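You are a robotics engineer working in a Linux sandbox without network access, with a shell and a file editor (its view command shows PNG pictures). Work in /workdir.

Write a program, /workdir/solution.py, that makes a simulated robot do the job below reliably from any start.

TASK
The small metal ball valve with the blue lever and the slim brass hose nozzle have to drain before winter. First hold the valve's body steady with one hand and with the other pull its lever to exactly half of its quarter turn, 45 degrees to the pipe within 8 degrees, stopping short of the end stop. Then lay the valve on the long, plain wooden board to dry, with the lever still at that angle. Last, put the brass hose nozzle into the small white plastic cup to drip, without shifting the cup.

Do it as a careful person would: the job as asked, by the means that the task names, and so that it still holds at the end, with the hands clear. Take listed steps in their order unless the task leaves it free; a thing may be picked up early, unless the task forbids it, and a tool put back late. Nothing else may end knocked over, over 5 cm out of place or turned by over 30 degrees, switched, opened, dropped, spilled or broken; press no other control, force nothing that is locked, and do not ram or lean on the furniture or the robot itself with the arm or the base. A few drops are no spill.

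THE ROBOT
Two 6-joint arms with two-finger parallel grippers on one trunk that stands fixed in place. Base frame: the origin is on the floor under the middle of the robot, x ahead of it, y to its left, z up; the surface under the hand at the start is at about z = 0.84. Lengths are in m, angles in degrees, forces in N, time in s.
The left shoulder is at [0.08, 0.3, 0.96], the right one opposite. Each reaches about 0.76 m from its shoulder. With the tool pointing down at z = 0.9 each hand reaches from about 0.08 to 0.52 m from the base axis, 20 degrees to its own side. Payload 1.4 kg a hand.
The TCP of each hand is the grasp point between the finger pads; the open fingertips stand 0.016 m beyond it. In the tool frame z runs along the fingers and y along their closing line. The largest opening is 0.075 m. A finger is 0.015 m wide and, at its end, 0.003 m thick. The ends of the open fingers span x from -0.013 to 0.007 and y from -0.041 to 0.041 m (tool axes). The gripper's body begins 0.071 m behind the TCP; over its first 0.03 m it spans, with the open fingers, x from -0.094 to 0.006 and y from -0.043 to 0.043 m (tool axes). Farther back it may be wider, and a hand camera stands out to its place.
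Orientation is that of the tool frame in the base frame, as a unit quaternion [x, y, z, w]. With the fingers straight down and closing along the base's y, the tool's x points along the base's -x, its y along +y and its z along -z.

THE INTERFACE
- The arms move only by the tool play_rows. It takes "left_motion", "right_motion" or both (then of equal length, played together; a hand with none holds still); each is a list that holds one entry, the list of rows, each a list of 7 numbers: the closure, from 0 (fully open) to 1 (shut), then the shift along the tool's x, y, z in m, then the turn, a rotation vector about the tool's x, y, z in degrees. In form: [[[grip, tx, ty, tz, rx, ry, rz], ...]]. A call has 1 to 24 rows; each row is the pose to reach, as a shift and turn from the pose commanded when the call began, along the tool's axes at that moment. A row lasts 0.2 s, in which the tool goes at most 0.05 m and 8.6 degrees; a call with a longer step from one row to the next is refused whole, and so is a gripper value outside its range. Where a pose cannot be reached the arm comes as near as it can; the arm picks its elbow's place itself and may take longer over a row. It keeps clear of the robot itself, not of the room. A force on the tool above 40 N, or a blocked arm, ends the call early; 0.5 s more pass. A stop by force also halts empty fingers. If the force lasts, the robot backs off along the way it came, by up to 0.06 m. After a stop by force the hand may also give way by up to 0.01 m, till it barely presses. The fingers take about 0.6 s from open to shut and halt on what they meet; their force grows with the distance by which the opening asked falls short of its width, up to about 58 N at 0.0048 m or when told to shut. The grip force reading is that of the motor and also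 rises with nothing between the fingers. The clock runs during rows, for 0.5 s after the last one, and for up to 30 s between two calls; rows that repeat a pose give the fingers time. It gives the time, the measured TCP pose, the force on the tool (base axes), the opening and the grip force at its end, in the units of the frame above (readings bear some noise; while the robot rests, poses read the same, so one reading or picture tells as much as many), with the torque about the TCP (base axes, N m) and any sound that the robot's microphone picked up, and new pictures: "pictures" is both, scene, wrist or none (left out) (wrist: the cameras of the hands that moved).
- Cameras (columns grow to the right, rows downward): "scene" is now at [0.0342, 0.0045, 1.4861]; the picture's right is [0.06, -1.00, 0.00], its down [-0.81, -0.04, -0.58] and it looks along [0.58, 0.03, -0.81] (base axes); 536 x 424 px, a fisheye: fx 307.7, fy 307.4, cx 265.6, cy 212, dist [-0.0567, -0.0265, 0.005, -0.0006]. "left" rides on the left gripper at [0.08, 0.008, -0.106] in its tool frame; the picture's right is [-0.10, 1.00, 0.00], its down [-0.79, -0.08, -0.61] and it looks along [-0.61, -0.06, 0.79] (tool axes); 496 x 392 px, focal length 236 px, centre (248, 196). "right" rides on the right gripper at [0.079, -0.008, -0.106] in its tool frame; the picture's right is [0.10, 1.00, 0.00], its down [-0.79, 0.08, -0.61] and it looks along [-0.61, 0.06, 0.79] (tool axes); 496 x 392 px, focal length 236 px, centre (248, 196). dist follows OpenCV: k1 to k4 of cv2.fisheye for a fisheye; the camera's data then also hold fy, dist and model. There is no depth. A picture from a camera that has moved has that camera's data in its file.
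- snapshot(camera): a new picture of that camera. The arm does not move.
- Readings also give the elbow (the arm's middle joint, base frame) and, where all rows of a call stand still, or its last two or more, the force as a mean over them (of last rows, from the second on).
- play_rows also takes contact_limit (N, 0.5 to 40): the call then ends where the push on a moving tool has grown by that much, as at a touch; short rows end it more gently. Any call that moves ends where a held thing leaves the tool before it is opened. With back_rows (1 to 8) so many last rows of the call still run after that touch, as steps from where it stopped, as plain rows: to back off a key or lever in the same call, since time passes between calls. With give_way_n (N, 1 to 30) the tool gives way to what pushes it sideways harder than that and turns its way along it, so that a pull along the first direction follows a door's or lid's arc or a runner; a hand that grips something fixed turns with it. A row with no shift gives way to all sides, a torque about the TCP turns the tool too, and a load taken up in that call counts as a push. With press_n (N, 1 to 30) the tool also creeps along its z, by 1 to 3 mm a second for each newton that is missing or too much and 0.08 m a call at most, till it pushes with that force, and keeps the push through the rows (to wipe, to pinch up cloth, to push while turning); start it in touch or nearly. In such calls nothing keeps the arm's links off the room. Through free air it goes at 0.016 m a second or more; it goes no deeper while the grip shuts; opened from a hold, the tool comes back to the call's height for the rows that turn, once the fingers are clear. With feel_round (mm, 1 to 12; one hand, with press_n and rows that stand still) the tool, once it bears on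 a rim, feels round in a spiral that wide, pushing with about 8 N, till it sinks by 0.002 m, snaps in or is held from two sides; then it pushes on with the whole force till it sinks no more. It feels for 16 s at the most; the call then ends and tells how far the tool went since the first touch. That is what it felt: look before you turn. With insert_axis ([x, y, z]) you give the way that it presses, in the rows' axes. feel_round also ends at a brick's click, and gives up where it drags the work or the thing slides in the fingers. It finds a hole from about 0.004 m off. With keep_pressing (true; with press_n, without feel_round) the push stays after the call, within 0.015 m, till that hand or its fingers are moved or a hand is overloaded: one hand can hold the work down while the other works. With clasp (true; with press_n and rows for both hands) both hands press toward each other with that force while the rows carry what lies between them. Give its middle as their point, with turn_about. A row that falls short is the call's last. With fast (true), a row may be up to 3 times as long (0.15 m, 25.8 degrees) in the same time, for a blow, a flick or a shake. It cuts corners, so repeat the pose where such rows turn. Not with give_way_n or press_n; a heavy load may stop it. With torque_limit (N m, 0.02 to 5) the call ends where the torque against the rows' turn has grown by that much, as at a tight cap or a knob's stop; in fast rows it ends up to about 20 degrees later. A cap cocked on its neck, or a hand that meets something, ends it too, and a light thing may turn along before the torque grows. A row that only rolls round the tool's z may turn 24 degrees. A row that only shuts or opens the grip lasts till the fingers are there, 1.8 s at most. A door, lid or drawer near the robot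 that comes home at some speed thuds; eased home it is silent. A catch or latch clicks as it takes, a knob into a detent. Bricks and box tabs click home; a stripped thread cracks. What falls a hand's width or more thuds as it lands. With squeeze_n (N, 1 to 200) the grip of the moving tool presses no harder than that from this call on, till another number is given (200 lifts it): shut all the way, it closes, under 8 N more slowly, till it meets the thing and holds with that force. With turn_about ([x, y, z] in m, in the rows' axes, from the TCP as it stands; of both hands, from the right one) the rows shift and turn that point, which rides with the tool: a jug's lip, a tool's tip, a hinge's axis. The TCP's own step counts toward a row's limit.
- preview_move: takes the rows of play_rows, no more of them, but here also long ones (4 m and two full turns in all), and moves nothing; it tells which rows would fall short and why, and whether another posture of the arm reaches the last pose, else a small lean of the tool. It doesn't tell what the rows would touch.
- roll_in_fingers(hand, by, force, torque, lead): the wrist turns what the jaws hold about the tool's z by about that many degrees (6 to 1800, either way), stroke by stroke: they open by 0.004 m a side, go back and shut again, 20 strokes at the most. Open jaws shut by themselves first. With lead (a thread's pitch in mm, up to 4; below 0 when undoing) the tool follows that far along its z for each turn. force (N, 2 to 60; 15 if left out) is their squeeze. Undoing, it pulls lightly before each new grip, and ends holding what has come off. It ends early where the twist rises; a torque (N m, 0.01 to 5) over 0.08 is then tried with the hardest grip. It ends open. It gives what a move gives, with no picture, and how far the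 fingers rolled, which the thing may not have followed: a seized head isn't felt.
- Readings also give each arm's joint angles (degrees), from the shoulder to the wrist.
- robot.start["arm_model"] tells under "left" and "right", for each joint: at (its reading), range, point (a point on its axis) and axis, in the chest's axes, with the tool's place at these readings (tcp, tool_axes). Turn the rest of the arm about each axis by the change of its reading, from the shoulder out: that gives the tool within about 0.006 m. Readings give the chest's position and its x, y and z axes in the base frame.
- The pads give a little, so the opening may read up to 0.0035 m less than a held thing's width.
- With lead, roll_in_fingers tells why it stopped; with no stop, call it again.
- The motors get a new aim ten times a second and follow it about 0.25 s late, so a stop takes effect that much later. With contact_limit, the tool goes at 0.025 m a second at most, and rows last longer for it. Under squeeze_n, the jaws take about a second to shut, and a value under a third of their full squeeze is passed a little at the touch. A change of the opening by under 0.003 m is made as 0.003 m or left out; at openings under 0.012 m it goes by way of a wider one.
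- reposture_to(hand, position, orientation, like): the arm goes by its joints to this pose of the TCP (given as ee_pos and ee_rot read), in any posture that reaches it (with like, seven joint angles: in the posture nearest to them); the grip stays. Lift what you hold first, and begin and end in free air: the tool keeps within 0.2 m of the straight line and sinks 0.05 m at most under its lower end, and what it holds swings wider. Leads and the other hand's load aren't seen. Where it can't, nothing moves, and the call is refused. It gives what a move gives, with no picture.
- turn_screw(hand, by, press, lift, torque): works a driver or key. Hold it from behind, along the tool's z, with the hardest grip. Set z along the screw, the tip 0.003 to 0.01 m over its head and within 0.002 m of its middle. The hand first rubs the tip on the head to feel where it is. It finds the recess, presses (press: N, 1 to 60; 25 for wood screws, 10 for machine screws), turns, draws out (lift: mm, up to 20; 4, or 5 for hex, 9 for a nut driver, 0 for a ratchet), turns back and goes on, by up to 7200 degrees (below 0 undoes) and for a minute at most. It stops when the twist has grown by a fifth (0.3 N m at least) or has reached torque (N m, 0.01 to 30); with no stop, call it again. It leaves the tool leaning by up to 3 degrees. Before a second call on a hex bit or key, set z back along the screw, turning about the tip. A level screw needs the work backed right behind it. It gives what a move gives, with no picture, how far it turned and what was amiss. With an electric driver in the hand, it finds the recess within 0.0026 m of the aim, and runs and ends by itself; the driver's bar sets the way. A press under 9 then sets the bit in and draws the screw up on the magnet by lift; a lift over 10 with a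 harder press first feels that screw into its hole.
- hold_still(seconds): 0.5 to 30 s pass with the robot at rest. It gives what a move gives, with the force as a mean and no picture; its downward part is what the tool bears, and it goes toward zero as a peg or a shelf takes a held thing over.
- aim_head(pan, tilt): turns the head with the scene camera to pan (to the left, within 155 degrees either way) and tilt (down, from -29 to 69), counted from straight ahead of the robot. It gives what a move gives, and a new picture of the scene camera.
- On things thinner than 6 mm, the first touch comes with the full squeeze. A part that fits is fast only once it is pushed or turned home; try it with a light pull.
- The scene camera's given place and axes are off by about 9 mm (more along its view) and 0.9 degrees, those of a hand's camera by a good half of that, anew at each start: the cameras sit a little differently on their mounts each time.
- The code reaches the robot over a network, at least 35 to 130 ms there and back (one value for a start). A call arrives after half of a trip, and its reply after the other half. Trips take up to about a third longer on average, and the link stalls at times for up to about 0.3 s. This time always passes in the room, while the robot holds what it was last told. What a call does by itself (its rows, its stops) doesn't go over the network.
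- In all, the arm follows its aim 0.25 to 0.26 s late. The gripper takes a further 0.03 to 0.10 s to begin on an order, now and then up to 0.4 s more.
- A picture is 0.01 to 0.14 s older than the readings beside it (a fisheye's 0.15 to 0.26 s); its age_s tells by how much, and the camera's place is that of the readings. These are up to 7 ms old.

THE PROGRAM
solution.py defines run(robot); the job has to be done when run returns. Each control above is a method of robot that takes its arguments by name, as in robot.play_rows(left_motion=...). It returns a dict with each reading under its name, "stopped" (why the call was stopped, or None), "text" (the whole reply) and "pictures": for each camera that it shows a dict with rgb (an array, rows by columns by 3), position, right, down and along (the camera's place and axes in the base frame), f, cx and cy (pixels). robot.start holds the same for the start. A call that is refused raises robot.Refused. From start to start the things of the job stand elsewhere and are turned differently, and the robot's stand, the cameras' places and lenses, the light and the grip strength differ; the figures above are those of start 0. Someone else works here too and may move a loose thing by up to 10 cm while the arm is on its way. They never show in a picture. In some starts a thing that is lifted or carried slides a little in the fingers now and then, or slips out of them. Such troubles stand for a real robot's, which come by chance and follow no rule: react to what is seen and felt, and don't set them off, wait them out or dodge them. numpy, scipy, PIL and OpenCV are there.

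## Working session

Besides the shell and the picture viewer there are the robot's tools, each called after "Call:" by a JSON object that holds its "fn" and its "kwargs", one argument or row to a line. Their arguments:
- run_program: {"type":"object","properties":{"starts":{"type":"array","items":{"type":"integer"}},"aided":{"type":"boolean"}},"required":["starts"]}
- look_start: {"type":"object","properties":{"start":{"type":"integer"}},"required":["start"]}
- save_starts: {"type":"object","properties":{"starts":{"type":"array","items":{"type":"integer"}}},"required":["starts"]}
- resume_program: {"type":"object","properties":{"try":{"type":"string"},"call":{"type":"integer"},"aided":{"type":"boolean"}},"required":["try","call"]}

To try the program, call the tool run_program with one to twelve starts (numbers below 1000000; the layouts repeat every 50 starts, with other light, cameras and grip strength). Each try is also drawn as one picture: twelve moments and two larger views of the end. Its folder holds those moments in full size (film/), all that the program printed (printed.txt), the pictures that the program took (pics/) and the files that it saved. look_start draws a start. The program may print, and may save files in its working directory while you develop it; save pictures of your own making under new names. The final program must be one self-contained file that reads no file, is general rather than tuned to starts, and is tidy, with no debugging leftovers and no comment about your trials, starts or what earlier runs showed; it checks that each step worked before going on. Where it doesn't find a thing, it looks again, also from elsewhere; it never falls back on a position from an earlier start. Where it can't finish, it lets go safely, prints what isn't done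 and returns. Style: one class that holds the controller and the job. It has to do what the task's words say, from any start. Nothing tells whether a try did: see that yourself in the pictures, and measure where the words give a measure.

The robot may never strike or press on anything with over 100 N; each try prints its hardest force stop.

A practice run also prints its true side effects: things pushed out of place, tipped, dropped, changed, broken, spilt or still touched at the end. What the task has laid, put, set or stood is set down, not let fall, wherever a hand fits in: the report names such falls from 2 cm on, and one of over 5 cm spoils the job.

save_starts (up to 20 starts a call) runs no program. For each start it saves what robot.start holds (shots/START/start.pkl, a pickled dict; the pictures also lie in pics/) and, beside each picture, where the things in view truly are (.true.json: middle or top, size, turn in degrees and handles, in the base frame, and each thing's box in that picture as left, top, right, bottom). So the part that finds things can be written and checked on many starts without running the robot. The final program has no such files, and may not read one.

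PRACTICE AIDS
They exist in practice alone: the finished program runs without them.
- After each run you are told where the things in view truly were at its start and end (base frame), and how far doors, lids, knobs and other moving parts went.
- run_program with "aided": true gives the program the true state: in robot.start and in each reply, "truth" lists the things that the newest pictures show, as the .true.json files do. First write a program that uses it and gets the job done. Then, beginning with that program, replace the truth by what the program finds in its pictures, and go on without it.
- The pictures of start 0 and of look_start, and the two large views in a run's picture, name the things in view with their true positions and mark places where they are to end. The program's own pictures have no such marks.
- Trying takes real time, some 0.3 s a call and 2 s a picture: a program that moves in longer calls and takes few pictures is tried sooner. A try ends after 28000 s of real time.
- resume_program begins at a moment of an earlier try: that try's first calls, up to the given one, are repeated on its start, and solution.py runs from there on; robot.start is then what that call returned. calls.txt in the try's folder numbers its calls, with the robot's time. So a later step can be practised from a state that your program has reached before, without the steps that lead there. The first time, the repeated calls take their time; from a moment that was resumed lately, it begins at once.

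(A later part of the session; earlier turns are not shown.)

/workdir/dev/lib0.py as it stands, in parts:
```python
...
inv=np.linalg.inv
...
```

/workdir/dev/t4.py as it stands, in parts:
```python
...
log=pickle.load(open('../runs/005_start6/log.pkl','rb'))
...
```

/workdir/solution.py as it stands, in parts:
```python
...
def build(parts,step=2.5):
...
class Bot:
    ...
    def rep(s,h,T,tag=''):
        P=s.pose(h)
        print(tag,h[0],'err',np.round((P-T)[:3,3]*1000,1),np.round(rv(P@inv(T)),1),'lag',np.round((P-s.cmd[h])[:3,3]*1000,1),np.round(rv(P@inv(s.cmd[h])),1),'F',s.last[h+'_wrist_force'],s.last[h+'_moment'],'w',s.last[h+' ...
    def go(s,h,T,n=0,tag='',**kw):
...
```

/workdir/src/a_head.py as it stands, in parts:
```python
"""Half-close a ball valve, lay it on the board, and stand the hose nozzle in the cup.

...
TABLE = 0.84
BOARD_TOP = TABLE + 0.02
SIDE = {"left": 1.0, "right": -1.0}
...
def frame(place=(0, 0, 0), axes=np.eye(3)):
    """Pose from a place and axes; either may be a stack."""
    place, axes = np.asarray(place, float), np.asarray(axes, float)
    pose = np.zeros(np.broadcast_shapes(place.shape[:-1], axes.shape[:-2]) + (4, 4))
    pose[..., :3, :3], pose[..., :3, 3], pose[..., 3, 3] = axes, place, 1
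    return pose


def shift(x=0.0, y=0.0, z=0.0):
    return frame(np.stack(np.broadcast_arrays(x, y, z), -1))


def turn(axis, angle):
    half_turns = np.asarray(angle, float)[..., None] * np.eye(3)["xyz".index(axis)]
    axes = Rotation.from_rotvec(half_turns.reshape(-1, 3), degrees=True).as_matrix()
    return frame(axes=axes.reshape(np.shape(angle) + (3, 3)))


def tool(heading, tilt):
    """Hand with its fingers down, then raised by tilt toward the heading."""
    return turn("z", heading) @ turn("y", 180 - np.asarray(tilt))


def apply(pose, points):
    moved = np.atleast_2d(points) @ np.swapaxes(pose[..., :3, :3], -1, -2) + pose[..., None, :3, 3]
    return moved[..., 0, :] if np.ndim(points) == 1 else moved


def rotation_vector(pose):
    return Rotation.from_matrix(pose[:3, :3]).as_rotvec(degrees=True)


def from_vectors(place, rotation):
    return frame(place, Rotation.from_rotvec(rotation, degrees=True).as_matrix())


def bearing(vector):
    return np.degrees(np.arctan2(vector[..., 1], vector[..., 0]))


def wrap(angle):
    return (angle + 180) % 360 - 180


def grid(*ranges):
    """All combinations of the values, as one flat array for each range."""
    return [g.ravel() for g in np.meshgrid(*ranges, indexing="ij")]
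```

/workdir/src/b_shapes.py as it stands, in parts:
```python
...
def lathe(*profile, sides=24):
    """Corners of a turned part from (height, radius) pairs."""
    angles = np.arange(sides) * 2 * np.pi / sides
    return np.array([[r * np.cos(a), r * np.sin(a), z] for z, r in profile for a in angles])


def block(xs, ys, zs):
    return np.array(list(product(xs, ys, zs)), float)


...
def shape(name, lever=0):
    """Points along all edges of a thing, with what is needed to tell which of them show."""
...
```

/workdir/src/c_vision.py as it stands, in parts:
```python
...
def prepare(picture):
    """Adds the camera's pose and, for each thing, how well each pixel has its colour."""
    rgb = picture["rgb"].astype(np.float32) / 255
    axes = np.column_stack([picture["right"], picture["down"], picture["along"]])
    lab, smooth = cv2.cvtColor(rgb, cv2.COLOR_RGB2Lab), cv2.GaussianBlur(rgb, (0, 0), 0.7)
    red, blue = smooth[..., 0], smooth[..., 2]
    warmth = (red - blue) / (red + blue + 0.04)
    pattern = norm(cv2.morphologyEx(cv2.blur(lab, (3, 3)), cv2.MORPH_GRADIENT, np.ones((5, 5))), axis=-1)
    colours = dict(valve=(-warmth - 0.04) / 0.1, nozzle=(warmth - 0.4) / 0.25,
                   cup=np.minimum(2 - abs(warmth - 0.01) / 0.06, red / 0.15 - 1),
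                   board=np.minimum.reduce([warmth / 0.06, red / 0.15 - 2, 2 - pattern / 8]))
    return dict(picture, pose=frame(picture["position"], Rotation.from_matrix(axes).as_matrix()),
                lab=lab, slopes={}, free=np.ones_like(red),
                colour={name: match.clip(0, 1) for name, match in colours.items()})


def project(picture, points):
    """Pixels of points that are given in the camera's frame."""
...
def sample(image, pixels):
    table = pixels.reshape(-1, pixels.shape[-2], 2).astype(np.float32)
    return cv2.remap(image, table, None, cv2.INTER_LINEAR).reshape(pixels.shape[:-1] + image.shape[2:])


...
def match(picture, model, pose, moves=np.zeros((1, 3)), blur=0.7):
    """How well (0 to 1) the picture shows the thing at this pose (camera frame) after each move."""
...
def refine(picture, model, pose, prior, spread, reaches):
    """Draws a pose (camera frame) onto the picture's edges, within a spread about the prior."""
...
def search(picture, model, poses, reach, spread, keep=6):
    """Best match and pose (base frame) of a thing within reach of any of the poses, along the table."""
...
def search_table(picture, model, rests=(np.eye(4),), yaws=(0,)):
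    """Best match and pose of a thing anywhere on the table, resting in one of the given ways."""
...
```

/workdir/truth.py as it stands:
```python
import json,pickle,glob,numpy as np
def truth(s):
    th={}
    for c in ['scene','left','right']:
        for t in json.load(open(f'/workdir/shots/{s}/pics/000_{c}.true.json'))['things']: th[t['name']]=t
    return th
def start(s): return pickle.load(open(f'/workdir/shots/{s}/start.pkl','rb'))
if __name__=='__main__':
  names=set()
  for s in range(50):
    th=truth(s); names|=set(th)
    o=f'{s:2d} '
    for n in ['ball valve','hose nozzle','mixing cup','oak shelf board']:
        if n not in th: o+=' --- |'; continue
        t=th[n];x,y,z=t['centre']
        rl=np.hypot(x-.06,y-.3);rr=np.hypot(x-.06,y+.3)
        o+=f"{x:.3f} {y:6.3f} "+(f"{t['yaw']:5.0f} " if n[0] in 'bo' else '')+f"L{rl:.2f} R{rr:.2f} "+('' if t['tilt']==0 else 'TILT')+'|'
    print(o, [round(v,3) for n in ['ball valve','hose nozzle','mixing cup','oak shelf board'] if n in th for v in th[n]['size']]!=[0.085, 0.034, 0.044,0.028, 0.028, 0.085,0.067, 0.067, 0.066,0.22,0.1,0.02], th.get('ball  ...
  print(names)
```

```bash
cd /workdir; cat > dev/v3.py <<'E'
import sys,time; sys.path.insert(0,'.')
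from truth import *
for f in ('a_head','b_shapes','c_vision'): exec(open(f'src/{f}.py').read())
o=[]
for s in range(50):
    p=prepare(start(s)['pictures']['scene']); th=truth(s); sm=cv2.GaussianBlur(p['rgb']/255.,(0,0),.7); r,b=sm[...,0],sm[...,2]; w=(r-b)/(r+b+.04)
    at=lambda P:np.median(sample(w,project(p,apply(inv(p['pose']),np.array(P,float)))))
    t=th['oak shelf board']; W=frame([*t['centre'][:2],.84])@turn('z',t['yaw'])
    c=th['mixing cup']['centre']
    o.append([s,*np.percentile(w[r>.25],[25,50]),at(apply(W,shape('board')['core'])),at(np.column_stack(grid(np.linspace(.45,.65,9),np.linspace(-.2,.15,9),[.84]))),at(apply(frame([*c[:2],.84]),shape('cup')['core'])),at([[1.,y,.84] for y in np.linspace(-.3,.3,20)])])
o=np.array(o); np.set_printoptions(precision=2,suppress=True,linewidth=200)
print('p25 p50 board table cup wall'); print(np.percentile(o[:,1:],[0,5,50,95,100],axis=0)); print(np.percentile(o[:,1:]-o[:,2:3],[0,5,50,95,100],axis=0)); print(np.sort(o[:,3]-o[:,4]))
E
python3 dev/v3.py
```

```text
p25 p50 board table cup wall
[[-0.05 -0.04  0.01  0.   -0.05 -0.04]
 [-0.03 -0.01  0.09  0.06 -0.01 -0.01]
 [ 0.    0.02  0.19  0.13  0.04  0.02]
 [ 0.06  0.08  0.29  0.2   0.12  0.08]
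 [ 0.08  0.1   0.33  0.24  0.15  0.09]]
[[-0.03  0.    0.   -0.   -0.02 -0.02]
 [-0.02  0.    0.08  0.03 -0.02 -0.  ]
 [-0.02  0.    0.17  0.11  0.02  0.  ]
 [-0.01  0.    0.26  0.18  0.07  0.01]
 [-0.    0.    0.3   0.19  0.1   0.02]]
[0.01 0.01 0.01 0.01 0.02 0.02 0.02 0.02 0.02 0.03 0.03 0.03 0.03 0.03 0.03 0.03 0.04 0.04 0.05 0.05 0.05 0.05 0.06 0.06 0.06 0.07 0.07 0.07 0.07 0.07 0.08 0.08 0.08 0.08 0.08 0.08 0.08 0.08 0.09
 0.09 0.09 0.09 0.09 0.1  0.1  0.11 0.11 0.11 0.11 0.12]
```

```bash
cd /workdir; cat > dev/v3.py <<'E'
import sys,time,pickle; sys.path.insert(0,'.')
from truth import *
for f in ('a_head','b_shapes','c_vision'): exec(open(f'src/{f}.py').read())
def info(p):
    p=prepare(p); u=project(p,apply(inv(p['pose']),np.column_stack(grid(np.linspace(.45,.65,9),np.linspace(-.2,.15,9),[.84]))))
    a=p['along']; return round(-np.degrees(np.arcsin(a[2]))),round(bearing(np.array(a))),np.median(sample(p['rgb'],u),0).astype(int).tolist(),round(p['rgb'].mean())
for l in pickle.load(open('runs/012_start2/log.pkl','rb'))[:3]: print(info(l[2]['pictures']['scene']))
print(info(start(2)['pictures']['scene']))
r=sorted((*info(start(s)['pictures']['scene']),s) for s in range(50))
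print('; '.join(f'{a} {b}: {c[0]} {c[2]} m{d}' for a,b,c,d,s in r))
E
python3 dev/v3.py
```

```text
(50, 0, [232, 209, 154], 131)
(42, 0, [224, 198, 141], 130)
(34, 0, [230, 205, 151], 145)
(49, 12, [235, 212, 158], 133)
34 -1: 238 165 m148; 35 6: 235 147 m137; 37 7: 238 146 m136; 39 19: 237 142 m134; 41 5: 206 145 m116; 41 35: 254 187 m138; 44 -12: 246 161 m137; 45 16: 247 168 m139; 46 -10: 237 166 m130; 47 -36: 236 155 m135; 48 29: 253 171 m135; 49 -3: 236 176 m127; 49 5: 243 179 m135; 49 12: 235 158 m133; 50 -12: 230 156 m131; 50 2: 255 194 m151; 50 11: 241 169 m127; 50 34: 254 190 m157; 50 40: 250 212 m150; 52 -24: 254 196 m161; 53 -28: 243 179 m142; 53 -12: 251 172 m151; 53 -7: 224 161 m129; 53 30: 242 208 m145; 54 3: 240 188 m150; 54 25: 231 181 m141; 55 -8: 243 191 m156; 56 9: 254 195 m155; 58 22: 217 174 m127; 59 2: 255 186 m142; 60 -24: 251 186 m152; 61 -7: 254 208 m150; 61 31: 228 193 m135; 64 8: 240 192 m142; 65 25: 254 207 m144; 65 28: 254 196 m139; 66 4: 240 195 m142; 66 23: 239 189 m131; 66 25: 252 185 m131; 67 -12: 249 213 m148; 67 0: 254 212 m157; 67 29: 244 174 m123; 68 -26: 254 244 m173; 69 -25: 253 191 m139; 69 -24: 244 198 m139; 69 -20: 254 180 m136; 69 -7: 244 202 m147; 69 -2: 255 255 m173; 69 0: 247 194 m144; 69 25: 226 200 m132
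```

```bash
cd /workdir; python3 - <<'E'
p='src/c_vision.py'; s=open(p).read()
s=s.replace("""    pattern = norm(""","""    warmth -= np.percentile(warmth[red > 0.25], 25).clip(-0.08, 0.08)
    pattern = norm(""")
s=s.replace("valve=(-warmth - 0.04) / 0.1","valve=(-warmth - 0.03) / 0.08").replace("2 - abs(warmth - 0.01) / 0.06","2.2 - abs(warmth - 0.03) / 0.06").replace("[warmth / 0.06, red","[warmth / 0.04 - 1, red")
open(p,'w').write(s)
E
export OMP_NUM_THREADS=1; (python3 dev/v1.py valve nozzle cup &  python3 dev/v1.py board; wait) 2>&1 | sed 's/np.float64//g'
```

```text
valve t 1.2 low [(0.29, 34), (0.39, 1), (0.41, 21), (0.41, 43), (0.43, 23), (0.43, 32)] med 0.48 bad [(13, 0)] err [ 2.6 -0.2  0.4] [13.   9.9  3.2] [40. 21. 15.]
nozzle t 0.3 low [(0.27, 4), (0.34, 10), (0.44, 31), (0.45, 1), (0.47, 11), (0.47, 25)] med 0.62 bad [] err [0.4 0.1 0. ] [14.3  9.4  0. ] [46. 19.  0.]
cup t 0.6 low [(0.48, 25), (0.5, 8), (0.5, 40), (0.5, 43), (0.52, 1), (0.52, 4)] med 0.61 bad [(13, (0.33), [0.47, 0.4], 0)] err [4.6 0.4 0. ] [13.   9.7  0. ] [45. 20.  0.]
board t 3.6 low [(0.24, 8), (0.24, 21), (0.26, 44), (0.29, 20), (0.31, 4), (0.33, 46)] med 0.46499999999999997 bad [(13, (0.19), [0.31, -0.0], -46), (25, (0.25), [0.37, 0.07], 6)] err [ 2.2 -0.7  0. ] [ 9.7 11.   1.1] [27. 27.  5.]
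```

```bash
cd /workdir; cat > src/d_arm.py <<'E'

# ---------------------------------------------------------------- arm and hand

LIMITS = np.array([[-140, 140], [-88, 118], [2, 175], [-88, 88], [-88, 88], [-118, 118]])
UPPER_ARM, FOREARM, WRIST, CRANK = 0.264, 0.2522, 0.074, 13.75
FLANGE = np.array([0.044, 0, 0.1663])
FINGERTIPS = np.array([[0.0049, -0.0396, 0.016], [0.0049, 0.0396, 0.016]])
WIDEST = 0.075


def shoulder(hand):
    return np.array([0.06, 0.3 * SIDE[hand], 0.96])


def joints_for(hand, poses):
    """Joint angles for tool poses, and the reach that is left over."""
    x, z = poses[..., :3, 0], poses[..., :3, 2]
    wrist = apply(poses, -FLANGE) - shoulder(hand)
    azimuth = np.radians(bearing(wrist))
    out = np.stack([np.cos(azimuth), np.sin(azimuth), 0 * azimuth], -1)
    swing = np.arcsin((z * np.cross([0, 0, 1], out)).sum(-1).clip(-1, 1))
    pitch = np.arctan2((z * out).sum(-1), z[..., 2]) % (2 * np.pi)
    ahead = norm(wrist[..., :2], axis=-1) - 0.02 - WRIST * np.sin(pitch)
    above = wrist[..., 2] - WRIST * np.cos(pitch)
    span = np.hypot(ahead, above)
    bend = np.arccos(((span ** 2 - UPPER_ARM ** 2 - FOREARM ** 2) / (2 * UPPER_ARM * FOREARM)).clip(-1, 1))
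    lift = np.arctan2(ahead, above) - np.arctan2(FOREARM * np.sin(bend), UPPER_ARM + FOREARM * np.cos(bend))
    elbow = bend + np.radians(CRANK)
    unrolled = out * np.cos(pitch)[..., None] - np.sin(pitch)[..., None] * [0, 0, 1]
    roll = np.arctan2((x * np.cross(z, unrolled)).sum(-1), (x * unrolled).sum(-1))
    angles = np.stack([azimuth, lift, elbow, pitch - lift - elbow, swing, roll], -1)
    return np.degrees(angles), UPPER_ARM + FOREARM - span


def poses_for(hand, angles):
    azimuth, lift, elbow, nod, swing, roll = angles.T
    return (frame(shoulder(hand)) @ turn("z", azimuth) @ shift(x=0.02) @ turn("y", lift) @ shift(z=UPPER_ARM)
            @ turn("y", elbow - CRANK) @ shift(z=FOREARM) @ turn("y", nod + CRANK) @ shift(z=WRIST)
            @ turn("x", -swing) @ turn("z", roll) @ frame(FLANGE))


def hand_parts(opening):
    """Points all over the hand (tool frame): both fingers, the body, the wrist and the camera."""
    finger = np.array([[x, 500 * opening + y, 16 - back]
                       for back in np.linspace(0, 87, 7) for y in (0, 3 + 0.22 * back)
                       for x in np.linspace(-10 - 0.95 * back, 7, 2 + int(back / 20))])
    body = block(np.linspace(-94, 6, 6), np.linspace(-52, 52, 6), (-75, -105))
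    wrist = lathe(*((z, 38) for z in range(-250, -120, 30)), sides=10) - [44, 0, 0]
    camera = np.vstack([block((70, 85, 100), (-22, 0, 22), (-128, -97)), block((25, 48), (-10, 10), (-112,))])
    return [part / 1000 for part in (finger, finger * [1, -1, 1], body, wrist, camera)]


def distance_to(name, pose, points):
    """Distance of points from a box or cylinder around a thing."""
    model = shape(name)
    half = model["corners"].max(0) - model["middle"]
    x, y, z = np.moveaxis(abs(apply(inv(pose), points) - model["middle"]), -1, 0)
    sides = [np.hypot(x, y) - half[0]] if name in ("cup", "nozzle") else [x - half[0], y - half[1]]
    beyond = np.stack([*sides, z - half[2]])
    return norm(beyond.clip(0), axis=0) + beyond.max(0).clip(None, 0)


def strain(room):
    """Cost that is 0 with a full margin (room 1) and grows steeply as the margin runs out."""
    return (1 - room).clip(0) ** 2 + 10 * (0.15 - room).clip(0)


def find_fingertips(picture, camera):
    """Pixels of the dark tips of the open fingers, or None without a bright ground behind them."""
    tips = []
    for u, v in project(picture, apply(inv(camera), FINGERTIPS)).round().astype(int):
        patch = picture["lab"][v - 22:v + 45, u - 40:u + 41, 0]
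        ground = np.median(patch[:10])
        dark, _ = ndimage.label(cv2.resize(patch, None, fx=4, fy=4, interpolation=cv2.INTER_CUBIC) < ground / 2 + 7.5)
        rows, columns = np.nonzero(dark == np.bincount(dark[-8:].ravel(), minlength=2)[1:].argmax() + 1)
        if ground < 55 or not len(rows) or rows.min() < 8:
            return None
        apex = columns[rows < rows.min() + 8].mean() + 0.5
        tips.append([apex / 4 + u - 40.5, rows.min() / 4 + v - 22.5])
    return np.array(tips)

E
cat > src/e_job.py <<'E'

# ---------------------------------------------------------------- the job

LEVER_GOAL = 45
PINCH = shift(0.032, 0, 0.065) @ tool(0, -64)      # the hand on the lever, in the lever's frame
HEAD_AIMS = ((0, 42), (14, 36), (-14, 48), (0, 30))
YAWS = {"valve": range(0, 360, 15), "board": range(0, 180, 6), "nozzle": (0,), "cup": (0,)}
SURE = {"valve": 0.36, "board": 0.33, "nozzle": 0.4, "cup": 0.42}
DETOUR = 3.0                                       # cost of setting a thing down to take it anew
HOPELESS = 30.0


class Job:
    """Controller and job. A step that goes wrong raises RuntimeError and is tried again."""

    def __init__(self, robot):
        self.robot, self.reading = robot, robot.start
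        self.closure = dict.fromkeys(SIDE, 0.0)
        self.mount = dict.fromkeys(SIDE, np.zeros(3))  # corrections of the hand cameras' places
        self.head_error = None                         # how far the head camera misplaces things
        self.things = {}                               # name -> pose of what stands free
        self.held = {}                                 # hand -> (name, pose in the tool frame)
        self.lever = 0
        self.table = None

    # ------------------------------------------------------------ moving

    def pose(self, hand):
        return frame(self.reading[hand + "_ee_pos"], Rotation.from_quat(self.reading[hand + "_ee_rot"]).as_matrix())

    def width(self, hand):
        return self.reading[hand + "_gripper_width"]

    def play(self, hand, path, **options):
        """Plays one row for each pose. Rows count from the measured pose, which makes up for the sag."""
        origin = self.pose(hand)
        for first in range(0, len(path), 24):
            steps = inv(origin) @ path[first:first + 24]
            rows = [[self.closure[hand], *step[:3, 3].tolist(), *rotation_vector(step).tolist()] for step in steps]
            self.reading = self.robot.play_rows(**{hand + "_motion": [rows]}, **options)
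            origin = origin @ steps[-1]
            for holder, (name, _) in list(self.held.items()):
                if self.width(holder) < 0.006:
                    del self.held[holder]
                    raise RuntimeError(f"the {name} slipped out")
            if self.reading["stopped"]:
                raise RuntimeError(f"a move was stopped: {self.reading['stopped']}")

    def glide(self, hand, goal, step=0.015):
        """Moves in a straight line."""
        start = self.pose(hand)
        change = inv(start) @ goal
        place, rotation = change[:3, 3], rotation_vector(change)
        count = int(max(norm(place) / step, norm(rotation) / 5)) + 1
        self.play(hand, np.array([start @ from_vectors(place * k, rotation * k)
                                  for k in np.arange(1, count + 1) / count]))

    def settle(self, hand, goal, within=0.002):
        """Glides to a pose and works off what the joints' friction leaves over."""
        for _ in range(4):
            miss = inv(self.pose(hand)) @ goal
            if norm(miss[:3, 3]) < within and norm(rotation_vector(miss)) < 2:
                return
            self.glide(hand, goal)

    def travel(self, hand, goal):
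        """Goes to a pose by the joints, over the lowest arch that keeps clear of everything."""
        start, routes = self.pose(hand), []
        for rise in (0, 0.03, 0.06, 0.1, 0.14):
            top = min(start[2, 3], goal[2, 3]) + rise
            corners = np.array([start, *(shift(z=max(0, top - end[2, 3])) @ end for end in (start, goal)), goal])
            angles = joints_for(hand, corners)[0]
            angles[1:3] = angles[1:3].clip(LIMITS[:, 0] + 4, LIMITS[:, 1] - 4)
            path = poses_for(hand, np.vstack([np.linspace(a, b, 80) for a, b in zip(angles, angles[1:])]))
            gone = norm(path[::4, :3, 3] - start[:3, 3], axis=1)
            left = norm(path[::4, :3, 3] - goal[:3, 3], axis=1)
            gaps = self.clearance(hand, path[::4], self.width(hand))
            wanted = np.minimum.reduce([0.035 + 0 * gaps, gaps[0] + gone / 2, gaps[-1] + left / 2])
            routes.append(((wanted - gaps).max() + rise / 20, path))
        path = min(routes, key=lambda route: route[0])[1]
        steps = inv(path[:-1]) @ path[1:]
        turns = np.degrees(Rotation.from_matrix(steps[:, :3, :3]).magnitude())
        pace = 0.022 if hand in self.held else 0.032
        rows = np.r_[0, np.cumsum(np.maximum(norm(steps[:, :3, 3], axis=1) / pace, turns / 5.5))]
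        eased = np.linspace(0, 1, int(rows[-1] * 1.1) + 4)[1:]
        eased -= np.sin(2 * np.pi * eased) / 25
        picks = np.interp(eased * rows[-1], rows, np.arange(len(path))).round().astype(int)
        self.play(hand, path[picks])

    def grip(self, hand, opening):
        self.closure[hand] = float(np.clip(1 - opening / WIDEST, 0, 1))
        self.play(hand, np.array([self.pose(hand)] * 4))

    def park(self, hand):
        home = shift(0.33, 0.36 * SIDE[hand], 1.03) @ tool(0, 10)
        if norm((self.pose(hand) - home)[:3, 3]) > 0.04:
            self.travel(hand, home)

    def lower(self, hand, drop):
        """Lowers what the hand holds until something bears it, by drop at the most."""
        heights = [self.pose(hand)[2, 3]]
        while len(heights) < 4 or heights[-4] - heights[-1] > 0.006:
            if heights[0] - heights[-1] > drop:
                raise RuntimeError("nothing is there to bear it")
            self.glide(hand, shift(z=-0.006) @ self.pose(hand), step=0.004)
            heights.append(self.pose(hand)[2, 3])

    # ------------------------------------------------------------ seeing

    def model(self, name):
        return shape(name, self.lever if name == "valve" else 0)

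    def look(self, camera):
        """A new picture, with the hands blanked out."""
        picture = prepare(self.robot.snapshot(camera=camera)["pictures"][camera])
        if camera in SIDE:
            picture["pose"][:3, 3] += self.pose(camera)[:3, :3] @ self.mount[camera]
            front = np.array([[7, 0, 15], [7, 2, 15], [7, 0, -70], [7, 30, -70]]) / 1000
            front[:, 1] += self.width(camera) / 2
            covers = [apply(self.pose(camera), front * [1, side, 1]) for side in (-1, 1)]
        else:
            if self.head_error is not None:
                picture["pose"][:3, 3] -= self.head_error
            covers = [apply(self.pose(hand), part) for hand in SIDE for part in hand_parts(self.width(hand))]
        for cover in covers:
            pixels = project(picture, apply(inv(picture["pose"]), cover)).round().astype(np.int32)
            cv2.fillConvexPoly(picture["free"], cv2.convexHull(pixels), 0)
        return picture

    def calibrate(self, hand):
        """Finds the hand camera's true place from where it sees the fingertips."""
        for y, heading, tilt in ((0.2, 20, 10), (0.12, 30, 0), (0.2, 0, 35)):
            self.travel(hand, shift(0.4, y * SIDE[hand], 1.01) @ tool(-heading * SIDE[hand], tilt))
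            picture = self.look(hand)
            camera = inv(self.pose(hand)) @ picture["pose"]
            tips = find_fingertips(picture, camera)
            if tips is None:
                continue
            rays = np.c_[(tips + 0.5 - [picture["cx"], picture["cy"]]) / picture["f"], [1, 1]] @ camera[:3, :3].T
            across = [np.eye(3) - np.outer(ray, ray) / (ray @ ray) for ray in rays]
            offset = np.linalg.solve(sum(across), sum(a @ tip for a, tip in zip(across, FINGERTIPS))) - camera[:3, 3]
            if norm(offset) < 0.02 and norm(across[0] @ (FINGERTIPS[0] - camera[:3, 3] - offset)) < 0.0015:
                self.mount[hand] = offset
                break
        self.park(hand)

    def survey(self, names):
        """Finds things with the head camera, looking again with other aims until it is sure."""
        for hand in SIDE:
            self.park(hand)
        best = dict.fromkeys(names, (0.0, None))
        for pan, tilt in HEAD_AIMS:
            doubtful = [name for name in names if best[name][0] < SURE[name]]
            if not doubtful:
                break
            self.reading = self.robot.aim_head(pan=pan, tilt=tilt)
            picture = self.look("scene")
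            self.table = self.table or picture
            for name in doubtful:
                found = search_table(picture, self.model(name), yaws=YAWS[name])
                best[name] = max(best[name], found, key=lambda pair: pair[0])
        for name, (score, pose) in best.items():
            if score < SURE[name] / 2:
                raise RuntimeError(f"the {name} is not in sight")
            self.things[name] = self.grounded(name, pose, shift(z=TABLE))

    def grounded(self, name, seen, like):
        """The pose that rests as `like` does, with the place and heading of `seen`."""
        middle = self.model(name)["middle"]
        change = seen[:3, :3] @ like[:3, :3].T
        yaw = np.degrees(np.arctan2(change[1, 0] - change[0, 1], change[0, 0] + change[1, 1]))
        pose = turn("z", yaw) @ like
        return shift(*(apply(seen, middle) - apply(pose, middle))[:2]) @ pose

    def sight(self, picture, name, expected, reach=0.015, yaws=(0,)):
        """Pose of a thing near the expected one in a hand camera's picture."""
        spread = (0.015, 0.015, 0.015, 4, 4, 8 if name in ("valve", "board") else 1)
        middle = frame(apply(expected, self.model(name)["middle"]))
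        guesses = [shift(z=z) @ middle @ turn("z", yaw) @ inv(middle) @ expected
                   for yaw in yaws for z in (-0.012, 0, 0.012)]
        score, pose = search(picture, self.model(name), guesses, reach, spread)
        if score < 0.28:
            raise RuntimeError(f"the {name} is not where it was")
        return pose

    def view(self, hand, name, heading):
        """Looks at a thing from a safe height and puts its place right."""
        pose = self.things[name]
        place = apply(pose, self.model(name)["middle"])
        outward = bearing(place - shoulder(hand))
        back, tilt, share = grid(np.arange(0.07, 0.22, 0.02), (20, 28, 36), (1, 0.5, 0))
        headings = turn("z", outward + share * wrap(heading - outward))
        views = shift(*place[:2], TABLE + 0.145) @ headings @ shift(x=-back) @ tool(0, tilt)
        cost = self.burden(hand, views[:, None], WIDEST) + 5 * back + tilt / 100 - share / 5
        self.travel(hand, views[cost.argmin()])
        seen = self.sight(self.look(hand), name, pose, 0.06, (-12, 0, 12) if name == "valve" else (0,))
        seen = self.grounded(name, seen, pose)
        if self.head_error is None:
            self.head_error = place - apply(seen, self.model(name)["middle"])
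            self.things = {other: frame(-self.head_error) @ at for other, at in self.things.items()}
        self.things[name] = seen

    # ------------------------------------------------------------ planning

    def clearance(self, hand, poses, opening, skip=()):
        """Least distance, at each pose, of the hand and its load from the table and the things."""
        fingers, other_finger, *rest = hand_parts(opening)
        cloud = np.vstack([fingers, other_finger, *rest])
        if hand in self.held:
            name, hold = self.held[hand]
            cloud = np.vstack([cloud, apply(hold, self.model(name)["points"][::25])])
        points = apply(poses, cloud)
        heights = points[..., 2] - TABLE
        if skip:
            heights = heights + 0.02 * (norm(cloud, axis=1) < 0.085)
        gaps = [distance_to(name, pose, points) for name, pose in self.things.items() if name not in skip]
        return np.minimum.reduce([heights, *gaps]).min(-1)

    def burden(self, hand, moves, opening, skip=()):
        """Cost of each sequence of poses, by how near it comes to the arm's limits and to things."""
        angles, spare = joints_for(hand, moves)
        room = np.minimum(angles - LIMITS[:, 0], LIMITS[:, 1] - angles).min(-1)
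        cost = strain(room.min(-1) / 14) + strain(spare.min(-1) / 0.02)
        usable = cost < 8
        if usable.any():
            cost[usable] += 2 * strain(self.clearance(hand, moves[usable], opening, skip).min(-1) / 0.025)
        return np.where(usable, cost, cost + HOPELESS)

    def choose_grasp(self, name, pose):
        """Cost, hand, pose and opening of the best grasp, and whether the job can go on from it."""
        options = []
        for hand in ("right",) if name == "valve" else SIDE:
            if name == "valve":
                end, slant, tilt = grid((-1, 1), range(-35, 36, 5), range(16, 53, 4))
                grasps = pose @ shift(0.031 * end, 0, 0.021) @ tool(90 + 90 * end + slant, tilt)
                extra = (slant / 30) ** 4 + abs(slant) / 100 + ((tilt - 38) / 40) ** 2
                onward = np.where(end < 0, 0, DETOUR)
            else:
                tilts = np.arange(30, 71, 5)
                tilt, heading = grid(tilts, range(-90, 91, 10))
                grasps = frame(apply(pose, [0, 0, 0.064])) @ tool(heading, tilt)
                extra = ((tilt - 50) / 40) ** 2
                costs = [self.choose_entry(hand, inv(shift(z=0.064) @ tool(0, t)))[0] for t in tilts]
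                onward = np.interp(tilt, tilts, np.minimum(costs, DETOUR))
            moves = np.stack([grasps, grasps @ shift(z=-0.045), shift(z=0.025) @ grasps], 1)
            for opening in (WIDEST, 0.052):
                cost = self.burden(hand, moves, opening, skip=(name,)) + extra + onward
                if opening < WIDEST:
                    cost += 0.3 + 3 * extra
                k = cost.argmin()
                options.append((cost[k], hand, grasps[k], opening, onward[k] < DETOUR))
        return min(options, key=lambda option: option[0])

    def choose_entry(self, hand, hold):
        """Cost and the hand's poses (above, inside; cup's frame) for standing the nozzle in the cup."""
        heading, lean = grid(range(-90, 91, 10), (0, 5, 10, 15))
        ahead = turn("z", -bearing(inv(hold)[:3, 2]))
        above, inside = (shift(z=z) @ turn("z", heading) @ turn("y", -lean * share) @ ahead @ inv(hold)
                         for z, share in ((0.084, 1), (0.007, 0.4)))
        cup = frame(self.things["cup"][:3, 3])
        moves = np.stack([shift(z=0.025) @ cup @ above, cup @ inside], 1)
        cost = self.burden(hand, moves, 0.035, skip=("cup", "nozzle")) + (lean / 15) ** 2
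        k = cost.argmin()
        return cost[k], above[k], inside[k]

    def choose_spot(self, hand):
        """A bare place on the table for the held thing, from which it can be taken well."""
        name, hold = self.held[hand]
        x, y = grid(np.arange(0.4, 0.66, 0.025), np.arange(-0.3, 0.15, 0.03))
        patches = apply(shift(x, y, TABLE), block(*[np.linspace(-0.05, 0.05, 7)] * 2, [0]))
        colours = sample(self.table["lab"], project(self.table, apply(inv(self.table["pose"]), patches)))
        odd = norm(colours - np.median(colours, axis=(0, 1)), axis=-1) > 20
        ground = 2 * odd.mean(1) + 10 * (colours[..., 0] < 45).mean(1)
        index, yaw = grid(np.flatnonzero(ground < ground.min() + 1), range(0, 360, 10))
        spots = shift(x[index], y[index], TABLE) @ turn("z", yaw)
        puts = spots @ inv(hold)
        moves = np.stack([puts, shift(z=0.05) @ puts, puts @ shift(z=-0.05)], 1)
        cost = self.burden(hand, moves, 0.045, skip=(name,)) + ground[index]
        cost += 2 * norm(puts[:, :3, 3] - self.pose(hand)[:3, 3], axis=1)
        cost += 2 * strain(np.min([distance_to(other, at, spots[:, :3, 3]) for other, at in self.things.items()], 0) / 0.08)
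        best = (np.inf, None)
        for k in np.argsort(cost)[:600]:
            if cost[k] < best[0]:
                best = min(best, (cost[k] + self.choose_grasp(name, spots[k])[0], k))
        return spots[best[1]]

    def choose_posture(self):
        """Pose in which the right hand holds the valve so that the left can work the lever."""
        hold = self.held["right"][1]
        left = np.array([*(turn("z", -angle) @ PINCH for angle in (-5, 25, 58)),
                         PINCH @ shift(z=-0.07), turn("z", -LEVER_GOAL) @ PINCH @ shift(z=-0.06)])
        random = np.random.default_rng(0)
        low, high = np.array([0.42, -0.15, 0.88, 50, -35, -180]), np.array([0.56, 0.12, 1.05, 130, 35, 180])
        draws = random.uniform(low, high, (4000, 6))
        for narrowing in (0.1, 0.05, 0.03, 0.015, 0):
            poses = frame(draws[:, :3], Rotation.from_euler("ZYX", draws[:, 3:], degrees=True).as_matrix())
            right = poses @ inv(hold)
            cost = (self.burden("right", np.stack([right, shift(z=0.03) @ right], 1), self.width("right"))
                    + self.burden("left", shift(z=-0.015) @ poses[:, None] @ left, 0.04)
                    + 4 * draws[:, 2] - 3 * draws[:, 0])
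            draws = np.repeat(draws[np.argsort(cost)[:10]], 40, axis=0)
            draws = (draws + narrowing * (high - low) * random.normal(size=draws.shape)).clip(low, high)
        return poses[cost.argmin()]

    def choose_rest(self):
        """Pose for the valve on the board's middle line that leaves room to fetch the nozzle."""
        hold, options = self.held["right"][1], []
        for along in (0, -0.03, 0.03, -0.05, 0.05):
            yaw = np.arange(0, 360, 10)
            rests = self.things["board"] @ shift(along, 0, BOARD_TOP - TABLE) @ turn("z", yaw)
            puts = rests @ inv(hold)
            moves = np.stack([puts, shift(z=0.06) @ puts, puts @ shift(z=-0.05)], 1)
            cost = self.burden("right", moves, 0.045, skip=("board",)) + 0.3 * np.sin(np.radians(yaw)) ** 2
            self.things["valve"] = rests[cost.argmin()]
            later = self.choose_grasp("nozzle", self.things["nozzle"])[0]
            options.append((cost.min() + later + 6 * abs(along), self.things.pop("valve")))
        return min(options, key=lambda option: option[0])[1]

    # ------------------------------------------------------------ taking and setting down

    def check_hold(self, hand, picture=None):
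        """Measures how the held thing sits in the fingers."""
        name, hold = self.held[hand]
        seen = self.sight(picture or self.look(hand), name, self.pose(hand) @ hold, 0.01)
        self.held[hand] = name, inv(self.pose(hand)) @ seen

    def pick(self, name):
        """Takes a thing up. Returns the hand, and whether the job can go on from this grasp."""
        _, hand, grasp, _, _ = self.choose_grasp(name, self.things[name])
        self.closure[hand] = 0.0
        self.view(hand, name, bearing(grasp[:3, 2]))
        cost, chosen, grasp, opening, direct = self.choose_grasp(name, self.things[name])
        if cost > HOPELESS:
            raise RuntimeError(f"the {name} is out of reach")
        if chosen != hand:
            self.park(hand)
            hand = chosen
        seen = self.things[name]
        grasp = inv(seen) @ grasp
        self.closure[hand] = 1 - opening / WIDEST
        self.travel(hand, shift(z=0.015) @ seen @ grasp @ shift(z=-0.055))
        for back in (0.025, 0, 0):
            seen = self.sight(self.look(hand), name, seen, 0.025)
            self.things[name] = self.grounded(name, seen, self.things[name])
            self.settle(hand, seen @ grasp @ shift(z=-back), 0.003)
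        self.grip(hand, 0)
        if not 0.012 < self.width(hand) < 0.031:
            raise RuntimeError(f"the fingers missed the {name}")
        if name == "valve":
            slant = wrap(2 * bearing(grasp[:3, 2])) / 2
            grasp = frame(grasp[:3, 3]) @ turn("z", -slant) @ frame(axes=grasp[:3, :3])
        self.held[hand] = name, inv(grasp)
        del self.things[name]
        self.glide(hand, shift(z=0.045) @ self.pose(hand), step=0.008)
        self.check_hold(hand)
        return hand, direct

    def fetch(self, name):
        """Gets a thing into a grasp that suits the job, setting it down on the way if need be."""
        for _ in range(3):
            hand, direct = self.pick(name)
            if direct:
                return hand
            spot = self.choose_spot(hand)
            self.travel(hand, shift(z=0.03) @ spot @ inv(self.held[hand][1]))
            self.set_down(hand, spot)
            if self.choose_grasp(name, self.things[name])[1] != hand:
                self.park(hand)
        raise RuntimeError(f"no good grasp of the {name} was found")

    def set_down(self, hand, rest):
        self.check_hold(hand)
        name, hold = self.held[hand]
        self.settle(hand, shift(z=0.025) @ rest @ inv(hold), 0.005)
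        self.lower(hand, 0.06)
        self.let_go(hand, 0.024)
        self.things[name] = self.grounded(name, self.pose(hand) @ hold, rest)
        self.back_off(hand)

    def let_go(self, hand, extra):
        del self.held[hand]
        self.grip(hand, self.width(hand) + extra)

    def back_off(self, hand):
        self.glide(hand, shift(z=0.02) @ self.pose(hand) @ shift(z=-0.06))

    # ------------------------------------------------------------ the lever

    def read_lever(self, expected, angles):
        """The valve's pose and the lever's angle, from the left hand's camera."""
        picture = self.look("left")
        view = inv(picture["pose"])
        pose = view @ self.sight(picture, "valve", expected, 0.03)
        for step in (6, 2, 1):
            fits = [refine(picture, shape("valve", angle), pose, pose, (0.003,) * 3 + (3,) * 3, (3, 2, 1.2))
                    for angle in angles]
            best = np.argmax([match(picture, shape("valve", angle), fit)[0] for angle, fit in zip(angles, fits)])
            pose, self.lever = fits[best], int(angles[best])
            angles = range(self.lever - 2 * step // 2, self.lever + step + 1, max(1, step // 3))
        return picture["pose"] @ pose

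    def inspect_lever(self, valve):
        """Views the valve from its front end and measures the lever."""
        self.settle("left", valve @ PINCH @ shift(z=-0.055), 0.006)
        return self.read_lever(valve, range(-6, 97, 6))

    def pull_lever(self, valve, lift):
        """Pinches the lever, swings it about the stem to the goal, and lets go of it."""
        pinch = turn("z", -self.lever) @ shift(z=lift) @ PINCH
        self.settle("left", valve @ pinch @ shift(z=-0.055), 0.006)
        for back in (0.025, 0):
            self.settle("left", valve @ pinch @ shift(z=-back))
            valve = self.sight(self.look("left"), "valve", valve)
        self.settle("left", valve @ pinch)
        self.grip("left", 0)
        if 0.011 < self.width("left") < 0.017:
            way = LEVER_GOAL - self.lever
            way += 3 * np.sign(way)
            angles = np.linspace(0, way, int(abs(way) / 3) + 2)[1:]
            self.play("left", valve @ turn("z", -np.r_[angles, way, way - 3 * np.sign(way)]) @ inv(valve) @ self.pose("left"))
            self.lever = LEVER_GOAL
        self.grip("left", 0.034)
        self.glide("left", self.pose("left") @ shift(z=-0.055))
        return valve

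    def set_lever(self):
        valve = self.choose_posture()
        self.travel("right", valve @ inv(self.held["right"][1]))
        self.settle("right", valve @ inv(self.held["right"][1]), 0.006)
        self.closure["left"] = 1 - 0.04 / WIDEST
        self.travel("left", valve @ PINCH @ shift(z=-0.1))
        for lift in (0, 0.003, -0.003, 0.005, -0.005, None):
            valve = self.inspect_lever(valve)
            if abs(self.lever - LEVER_GOAL) <= 3:
                break
            if lift is None:
                raise RuntimeError("the lever does not come to its angle")
            valve = self.pull_lever(valve, lift)
        self.glide("left", self.pose("left") @ shift(z=-0.04))
        self.park("left")

    # ------------------------------------------------------------ the steps

    def drain_valve(self):
        self.survey(("valve", "board", "nozzle", "cup"))
        self.fetch("valve")
        self.set_lever()
        rest = self.choose_rest()
        self.travel("right", shift(z=0.035) @ rest @ inv(self.held["right"][1]))
        self.look("scene")
        self.set_down("right", rest)

    def drain_nozzle(self):
        self.survey(("nozzle", "cup"))
        hand = self.fetch("nozzle")
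        _, above, inside = self.choose_entry(hand, self.held[hand][1])
        cup = frame(self.things["cup"][:3, 3])
        aside = frame(-0.05 * turn("z", bearing(above[:3, 2]))[:3, 0])
        self.travel(hand, shift(z=0.008) @ aside @ cup @ above)
        for offset in (np.eye(4), np.eye(4)):
            picture = self.look(hand)
            self.check_hold(hand, picture)
            cup = self.sight(picture, "cup", cup, 0.03)
            _, above, inside = self.choose_entry(hand, self.held[hand][1])
            self.settle(hand, offset @ cup @ above, 0.004)
        self.settle(hand, shift(z=0.04) @ cup @ inside, 0.004)
        cup = self.sight(self.look(hand), "cup", cup)
        self.settle(hand, shift(z=0.02) @ cup @ inside, 0.003)
        self.lower(hand, 0.04)
        self.let_go(hand, 0.016)
        self.look(hand)
        self.glide(hand, shift(z=0.05) @ self.pose(hand), step=0.008)
        self.look(hand)
        self.park(hand)

    def run(self):
        for hand in SIDE:
            self.calibrate(hand)
        self.drain_valve()
        self.drain_nozzle()


def run(robot):
    Job(robot).run()
E
cat > dev/build.sh <<'E'
#!/bin/bash
# dev/build.sh [debug file]
cd /workdir; cat src/a_head.py src/b_shapes.py src/c_vision.py src/d_arm.py src/e_job.py "$@" > solution.py
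E
chmod +x dev/build.sh; dev/build.sh
cat > dev/p1.py <<'E'
import sys,time; sys.path.insert(0,'.')
from truth import *
from solution import *
import solution
N={'valve':'ball valve','nozzle':'hose nozzle','cup':'mixing cup','board':'oak shelf board'}
class R: pass
def job(s):
    r=R(); r.start=start(s); j=Job(r); th=truth(s)
    j.things={k:shift(*th[n]['centre'][:2],.84)@turn('z',th[n]['yaw'] if k in('valve','board') else 0) for k,n in N.items()}
    j.table=prepare(r.start['pictures']['scene']); j.reading=dict(r.start); return j
def desc(j,name,o):
    c,h,g,op,d=o; z=g[:3,2]; sl=wrap(2*(bearing(z)-bearing(j.things[name][:3,0])))/2 if name=='valve' else bearing(z)
    return f"{c:.1f} {h[0]} {'D' if d else '-'} h{sl:.0f} t{np.degrees(np.arccos(-z[2])):.0f} o{op*1000:.0f} cl{j.clearance(h,g,op,(name,))*1000:.0f}"
def hold(j,name,o):
    g=inv(j.things[name])@o[2]
    if name=='valve': g=frame(g[:3,3])@turn('z',-wrap(2*bearing(g[:3,2]))/2)@frame(axes=g[:3,:3])
    j.held={o[1]:(name,inv(g))}; del j.things[name]
    j.reading[o[1]+'_ee_pos']=o[2][:3,3]; j.reading[o[1]+'_gripper_width']=.025
if __name__=='__main__':
  for s in map(int,sys.argv[1:]):
    j=job(s); t0=time.time(); out=f'{s:2d} '
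    for name in ('valve','nozzle'):
        for k in range(3):
            o=j.choose_grasp(name,j.things[name]); out+=desc(j,name,o); hold(j,name,o)
            if o[4]: break
            sp=j.choose_spot(o[1]); j.things[name]=sp; j.held={}; out+=f" >{sp[0,3]:.2f},{sp[1,3]:.2f}> "
        if name=='valve' and o[4]:
            H=j.choose_posture(); out+=f" H{H[:3,3].round(2).tolist()}{Rotation.from_matrix(H[:3,:3]).as_euler('ZYX',degrees=True).round().astype(int).tolist()}".replace(', ',',')
            j.things['valve']=j.choose_rest(); j.held={}
        else: out+=f" e{j.choose_entry(o[1],j.held[o[1]][1])[0]:.1f}" if o[4] else ''
        out+=' | '
    print(out,f'{time.time()-t0:.0f}s',flush=True)
E
export OMP_NUM_THREADS=1; (python3 dev/p1.py $(seq 0 24) > /tmp/a.txt 2>&1 & python3 dev/p1.py $(seq 25 49) > /tmp/b.txt 2>&1; wait); cat /tmp/a.txt /tmp/b.txt
```

```text
 0 3.1 r - h-10 t40 o75 cl24 >0.40,-0.30> 0.2 r D h10 t28 o75 cl24 H[0.53,0.04,0.91][97,-8,-67] | 0.0 l D h0 t50 o75 cl23 e0.0 |  19s
 1 0.0 r D h0 t40 o75 cl24 H[0.55,0.08,0.92][83,-7,-71] | 3.2 r D h30 t70 o75 cl3 e0.7 |  1s
 2 3.0 r - h0 t40 o75 cl24 >0.45,-0.18> 0.2 r D h10 t32 o75 cl24 H[0.56,0.04,0.93][128,-14,-81] | 0.1 l D h-80 t60 o75 cl26 e0.0 |  16s
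 3 0.0 r D h0 t40 o75 cl24 H[0.56,0.04,0.93][129,-13,-77] | 0.0 l D h-70 t50 o75 cl30 e0.0 |  1s
 4 0.0 r D h0 t40 o75 cl24 H[0.56,0.12,0.92][113,-10,-67] | 0.6 r D h20 t65 o75 cl14 e0.0 |  1s
 5 3.0 r - h0 t40 o75 cl24 >0.43,-0.15> 0.1 r D h-10 t32 o75 cl24 H[0.56,0.04,0.92][127,-14,-80] | 0.0 l D h10 t50 o75 cl28 e0.0 |  20s
 6 1.0 r D h20 t16 o75 cl24 H[0.56,0.05,0.91][100,-9,-71] | 0.3 l D h-50 t55 o75 cl18 e0.0 |  1s
 7 3.0 r - h0 t40 o75 cl24 >0.45,-0.21> 0.1 r D h-10 t32 o75 cl24 H[0.52,0.06,0.92][92,-16,-70] | 0.0 l D h-10 t50 o75 cl30 e0.0 |  21s
 8 3.4 r - h-15 t44 o75 cl21 >0.45,-0.15> 0.3 r D h15 t32 o75 cl24 H[0.56,0.04,0.92][123,-15,-78] | 0.1 l D h-70 t60 o75 cl25 e0.0 |  20s
 9 0.0 r D h0 t40 o75 cl24 H[0.55,0.05,0.93][86,-10,-74] | 0.0 l D h-70 t50 o75 cl29 e0.0 |  1s
10 0.0 r D h0 t40 o75 cl24 H[0.55,0.07,0.92][84,-9,-75] | 0.7 l D h-10 t55 o75 cl11 e0.0 |  1s
11 0.1 r D h-10 t40 o75 cl24 H[0.54,0.09,0.93][126,-10,-73] | 0.0 l D h10 t50 o75 cl34 e0.0 |  1s
12 1.6 r D h25 t40 o75 cl11 H[0.56,0.12,0.92][125,-13,-68] | 0.0 l D h-10 t50 o75 cl30 e0.0 |  1s
13 11.7 r - h-35 t52 o75 cl2 >0.48,-0.18> 0.4 r D h-15 t24 o75 cl24 H[0.56,0.04,0.92][123,-15,-82] | 0.4 l D h-20 t60 o75 cl16 e0.0 |  16s
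14 5.0 r - h30 t48 o75 cl11 >0.45,-0.15> 0.3 r D h15 t32 o75 cl24 H[0.56,0.11,0.91][119,-14,-68] | 0.0 l D h0 t55 o75 cl24 e0.0 |  19s
15 3.0 r - h0 t40 o75 cl24 >0.43,-0.18> 0.2 r D h10 t32 o75 cl24 H[0.53,0.04,0.92][88,-14,-73] | 0.4 l D h-80 t45 o75 cl16 e0.0 |  17s
16 3.0 r - h0 t36 o75 cl24 >0.45,-0.21> 0.1 r D h-10 t32 o75 cl24 H[0.56,0.07,0.94][105,-8,-74] | 0.6 r D h60 t60 o75 cl22 e0.5 |  12s
17 0.9 r D h25 t36 o75 cl21 H[0.56,0.07,0.92][122,-14,-72] | 0.0 l D h-20 t55 o75 cl38 e0.0 |  1s
18 0.8 r D h-25 t44 o75 cl21 H[0.56,0.08,0.94][118,-14,-73] | 0.2 l D h-40 t60 o75 cl19 e0.0 |  1s
19 2.2 r D h30 t40 o75 cl8 H[0.53,0.04,0.91][97,-8,-67] | 0.0 l D h-10 t50 o75 cl30 e0.0 |  1s
20 0.0 r D h0 t40 o75 cl24 H[0.56,0.07,0.93][114,-6,-70] | 1.7 l D h-30 t60 o75 cl6 e0.0 |  1s
21 0.2 r D h10 t44 o75 cl21 H[0.56,0.12,0.93][128,-13,-78] | 0.0 l D h-40 t50 o75 cl31 e0.0 |  1s
22 15.9 r D h30 t52 o75 cl-7 H[0.55,0.12,0.96][93,1,-72] | 0.5 r D h0 t60 o75 cl25 e0.5 |  1s
23 3.0 r - h0 t40 o75 cl24 >0.45,-0.18> 0.2 r D h10 t32 o75 cl24 H[0.55,0.09,0.91][121,-11,-72] | 0.0 l D h-50 t50 o75 cl27 e0.0 |  13s
24 1.2 r D h25 t36 o75 cl21 H[0.56,0.04,0.93][127,-14,-81] | 0.6 l D h-30 t65 o75 cl14 e0.0 |  1s
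25 0.7 r D h-20 t44 o75 cl21 H[0.56,0.1,0.93][117,-13,-71] | 1.0 l D h-30 t65 o75 cl10 e0.0 |  1s
26 0.0 r D h0 t40 o75 cl24 H[0.56,0.01,0.94][127,-6,-75] | 0.0 l D h-80 t45 o75 cl26 e0.0 |  1s
27 3.0 r - h0 t40 o75 cl24 >0.45,-0.18> 0.2 r D h10 t32 o75 cl24 H[0.56,0.12,0.94][88,-5,-73] | 0.0 r D h0 t50 o75 cl45 e0.0 |  14s
28 0.0 r D h0 t40 o75 cl24 H[0.56,0.12,0.93][79,-12,-77] | 0.0 l D h-80 t50 o75 cl30 e0.0 |  1s
29 3.0 r - h0 t40 o75 cl24 >0.43,-0.18> 0.2 r D h10 t32 o75 cl24 H[0.54,0.06,0.92][91,-9,-67] | 0.0 l D h10 t50 o75 cl30 e0.0 |  18s
30 0.5 r D h20 t32 o75 cl24 H[0.56,0.07,0.94][105,-8,-74] | 0.3 l D h-50 t60 o75 cl26 e0.0 |  1s
31 0.0 r D h0 t40 o75 cl24 H[0.55,0.04,0.93][128,-13,-73] | 0.1 l D h-50 t45 o75 cl21 e0.0 |  1s
32 0.2 r D h-10 t32 o75 cl22 H[0.53,0.06,0.93][90,-14,-71] | 1.0 r D h40 t60 o75 cl9 e0.0 |  1s
33 1.2 r D h25 t32 o75 cl24 H[0.56,0.04,0.91][115,-13,-74] | 0.2 r D h-10 t60 o75 cl26 e0.1 |  1s
34 3.0 r - h0 t40 o75 cl24 >0.45,-0.21> 0.1 r D h-10 t32 o75 cl24 H[0.56,0.04,0.92][118,-13,-78] | 0.2 l D h0 t45 o75 cl17 e0.0 |  23s
35 3.1 r - h0 t44 o75 cl21 >0.43,-0.15> 0.1 r D h-10 t32 o75 cl24 H[0.56,0.06,0.92][125,-15,-75] | 0.1 l D h-30 t50 o75 cl18 e0.0 |  19s
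36 0.2 r D h-15 t40 o75 cl24 H[0.56,0.12,0.92][125,-13,-68] | 0.0 l D h-60 t50 o75 cl45 e0.0 |  1s
37 3.0 r - h0 t40 o75 cl24 >0.45,-0.18> 0.2 r D h10 t32 o75 cl24 H[0.56,0.03,0.92][120,-15,-82] | 0.6 l D h-40 t45 o75 cl13 e0.0 |  20s
38 1.5 r D h20 t16 o75 cl22 H[0.53,-0.04,0.94][115,-5,-77] | 0.0 r D h90 t50 o75 cl25 e0.0 |  1s
39 0.1 r D h-5 t32 o75 cl20 H[0.56,0.03,0.96][112,-5,-71] | 0.0 l D h-70 t50 o75 cl24 e0.0 |  1s
40 3.0 r - h0 t40 o75 cl24 >0.45,-0.21> 0.1 r D h-10 t32 o75 cl24 H[0.56,0.04,0.92][130,-15,-83] | 3.1 r - h10 t60 o75 cl26 >0.65,-0.00> 0.2 l D h-60 t60 o75 cl23 e0.0 |  20s
41 3.0 r - h0 t40 o75 cl24 >0.45,-0.15> 0.2 r D h-10 t28 o75 cl24 H[0.56,0.11,0.92][123,-12,-66] | 0.2 l D h10 t55 o75 cl18 e0.0 |  16s
42 3.3 r - h-15 t40 o75 cl24 >0.40,-0.18> 0.2 r D h10 t28 o75 cl23 H[0.56,0.09,0.94][89,1,-74] | 0.8 r D h50 t60 o52 cl16 e0.0 |  15s
43 3.5 r - h-15 t28 o75 cl16 >0.45,-0.21> 0.0 r D h0 t32 o75 cl24 H[0.56,0.1,0.92][125,-10,-71] | 0.0 l D h-50 t55 o75 cl38 e0.0 |  5s
44 3.0 r - h0 t40 o75 cl24 >0.45,-0.21> 0.3 r D h10 t24 o75 cl24 H[0.55,0.04,0.91][126,-12,-70] | 0.2 l D h-10 t55 o75 cl18 e0.0 |  20s
45 3.6 r - h-20 t44 o75 cl17 >0.45,-0.18> 0.3 r D h-10 t24 o75 cl24 H[0.56,0.05,0.92][98,-10,-73] | 0.2 l D h-50 t60 o75 cl20 e0.0 |  16s
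46 0.2 r D h-15 t36 o75 cl24 H[0.56,0.11,0.92][123,-15,-67] | 0.1 l D h-20 t60 o75 cl26 e0.0 |  1s
47 0.2 r D h10 t36 o75 cl21 H[0.56,0.12,0.96][122,-21,-85] | 0.0 r D h30 t50 o75 cl30 e0.0 |  1s
48 1.6 r D h25 t40 o75 cl11 H[0.56,0.11,0.93][130,-10,-76] | 0.7 l D h-30 t65 o75 cl14 e0.0 |  1s
49 0.0 r D h0 t40 o75 cl24 H[0.54,0.07,0.92][92,-8,-72] | 0.0 l D h-40 t50 o75 cl31 e0.0 |  1s
```

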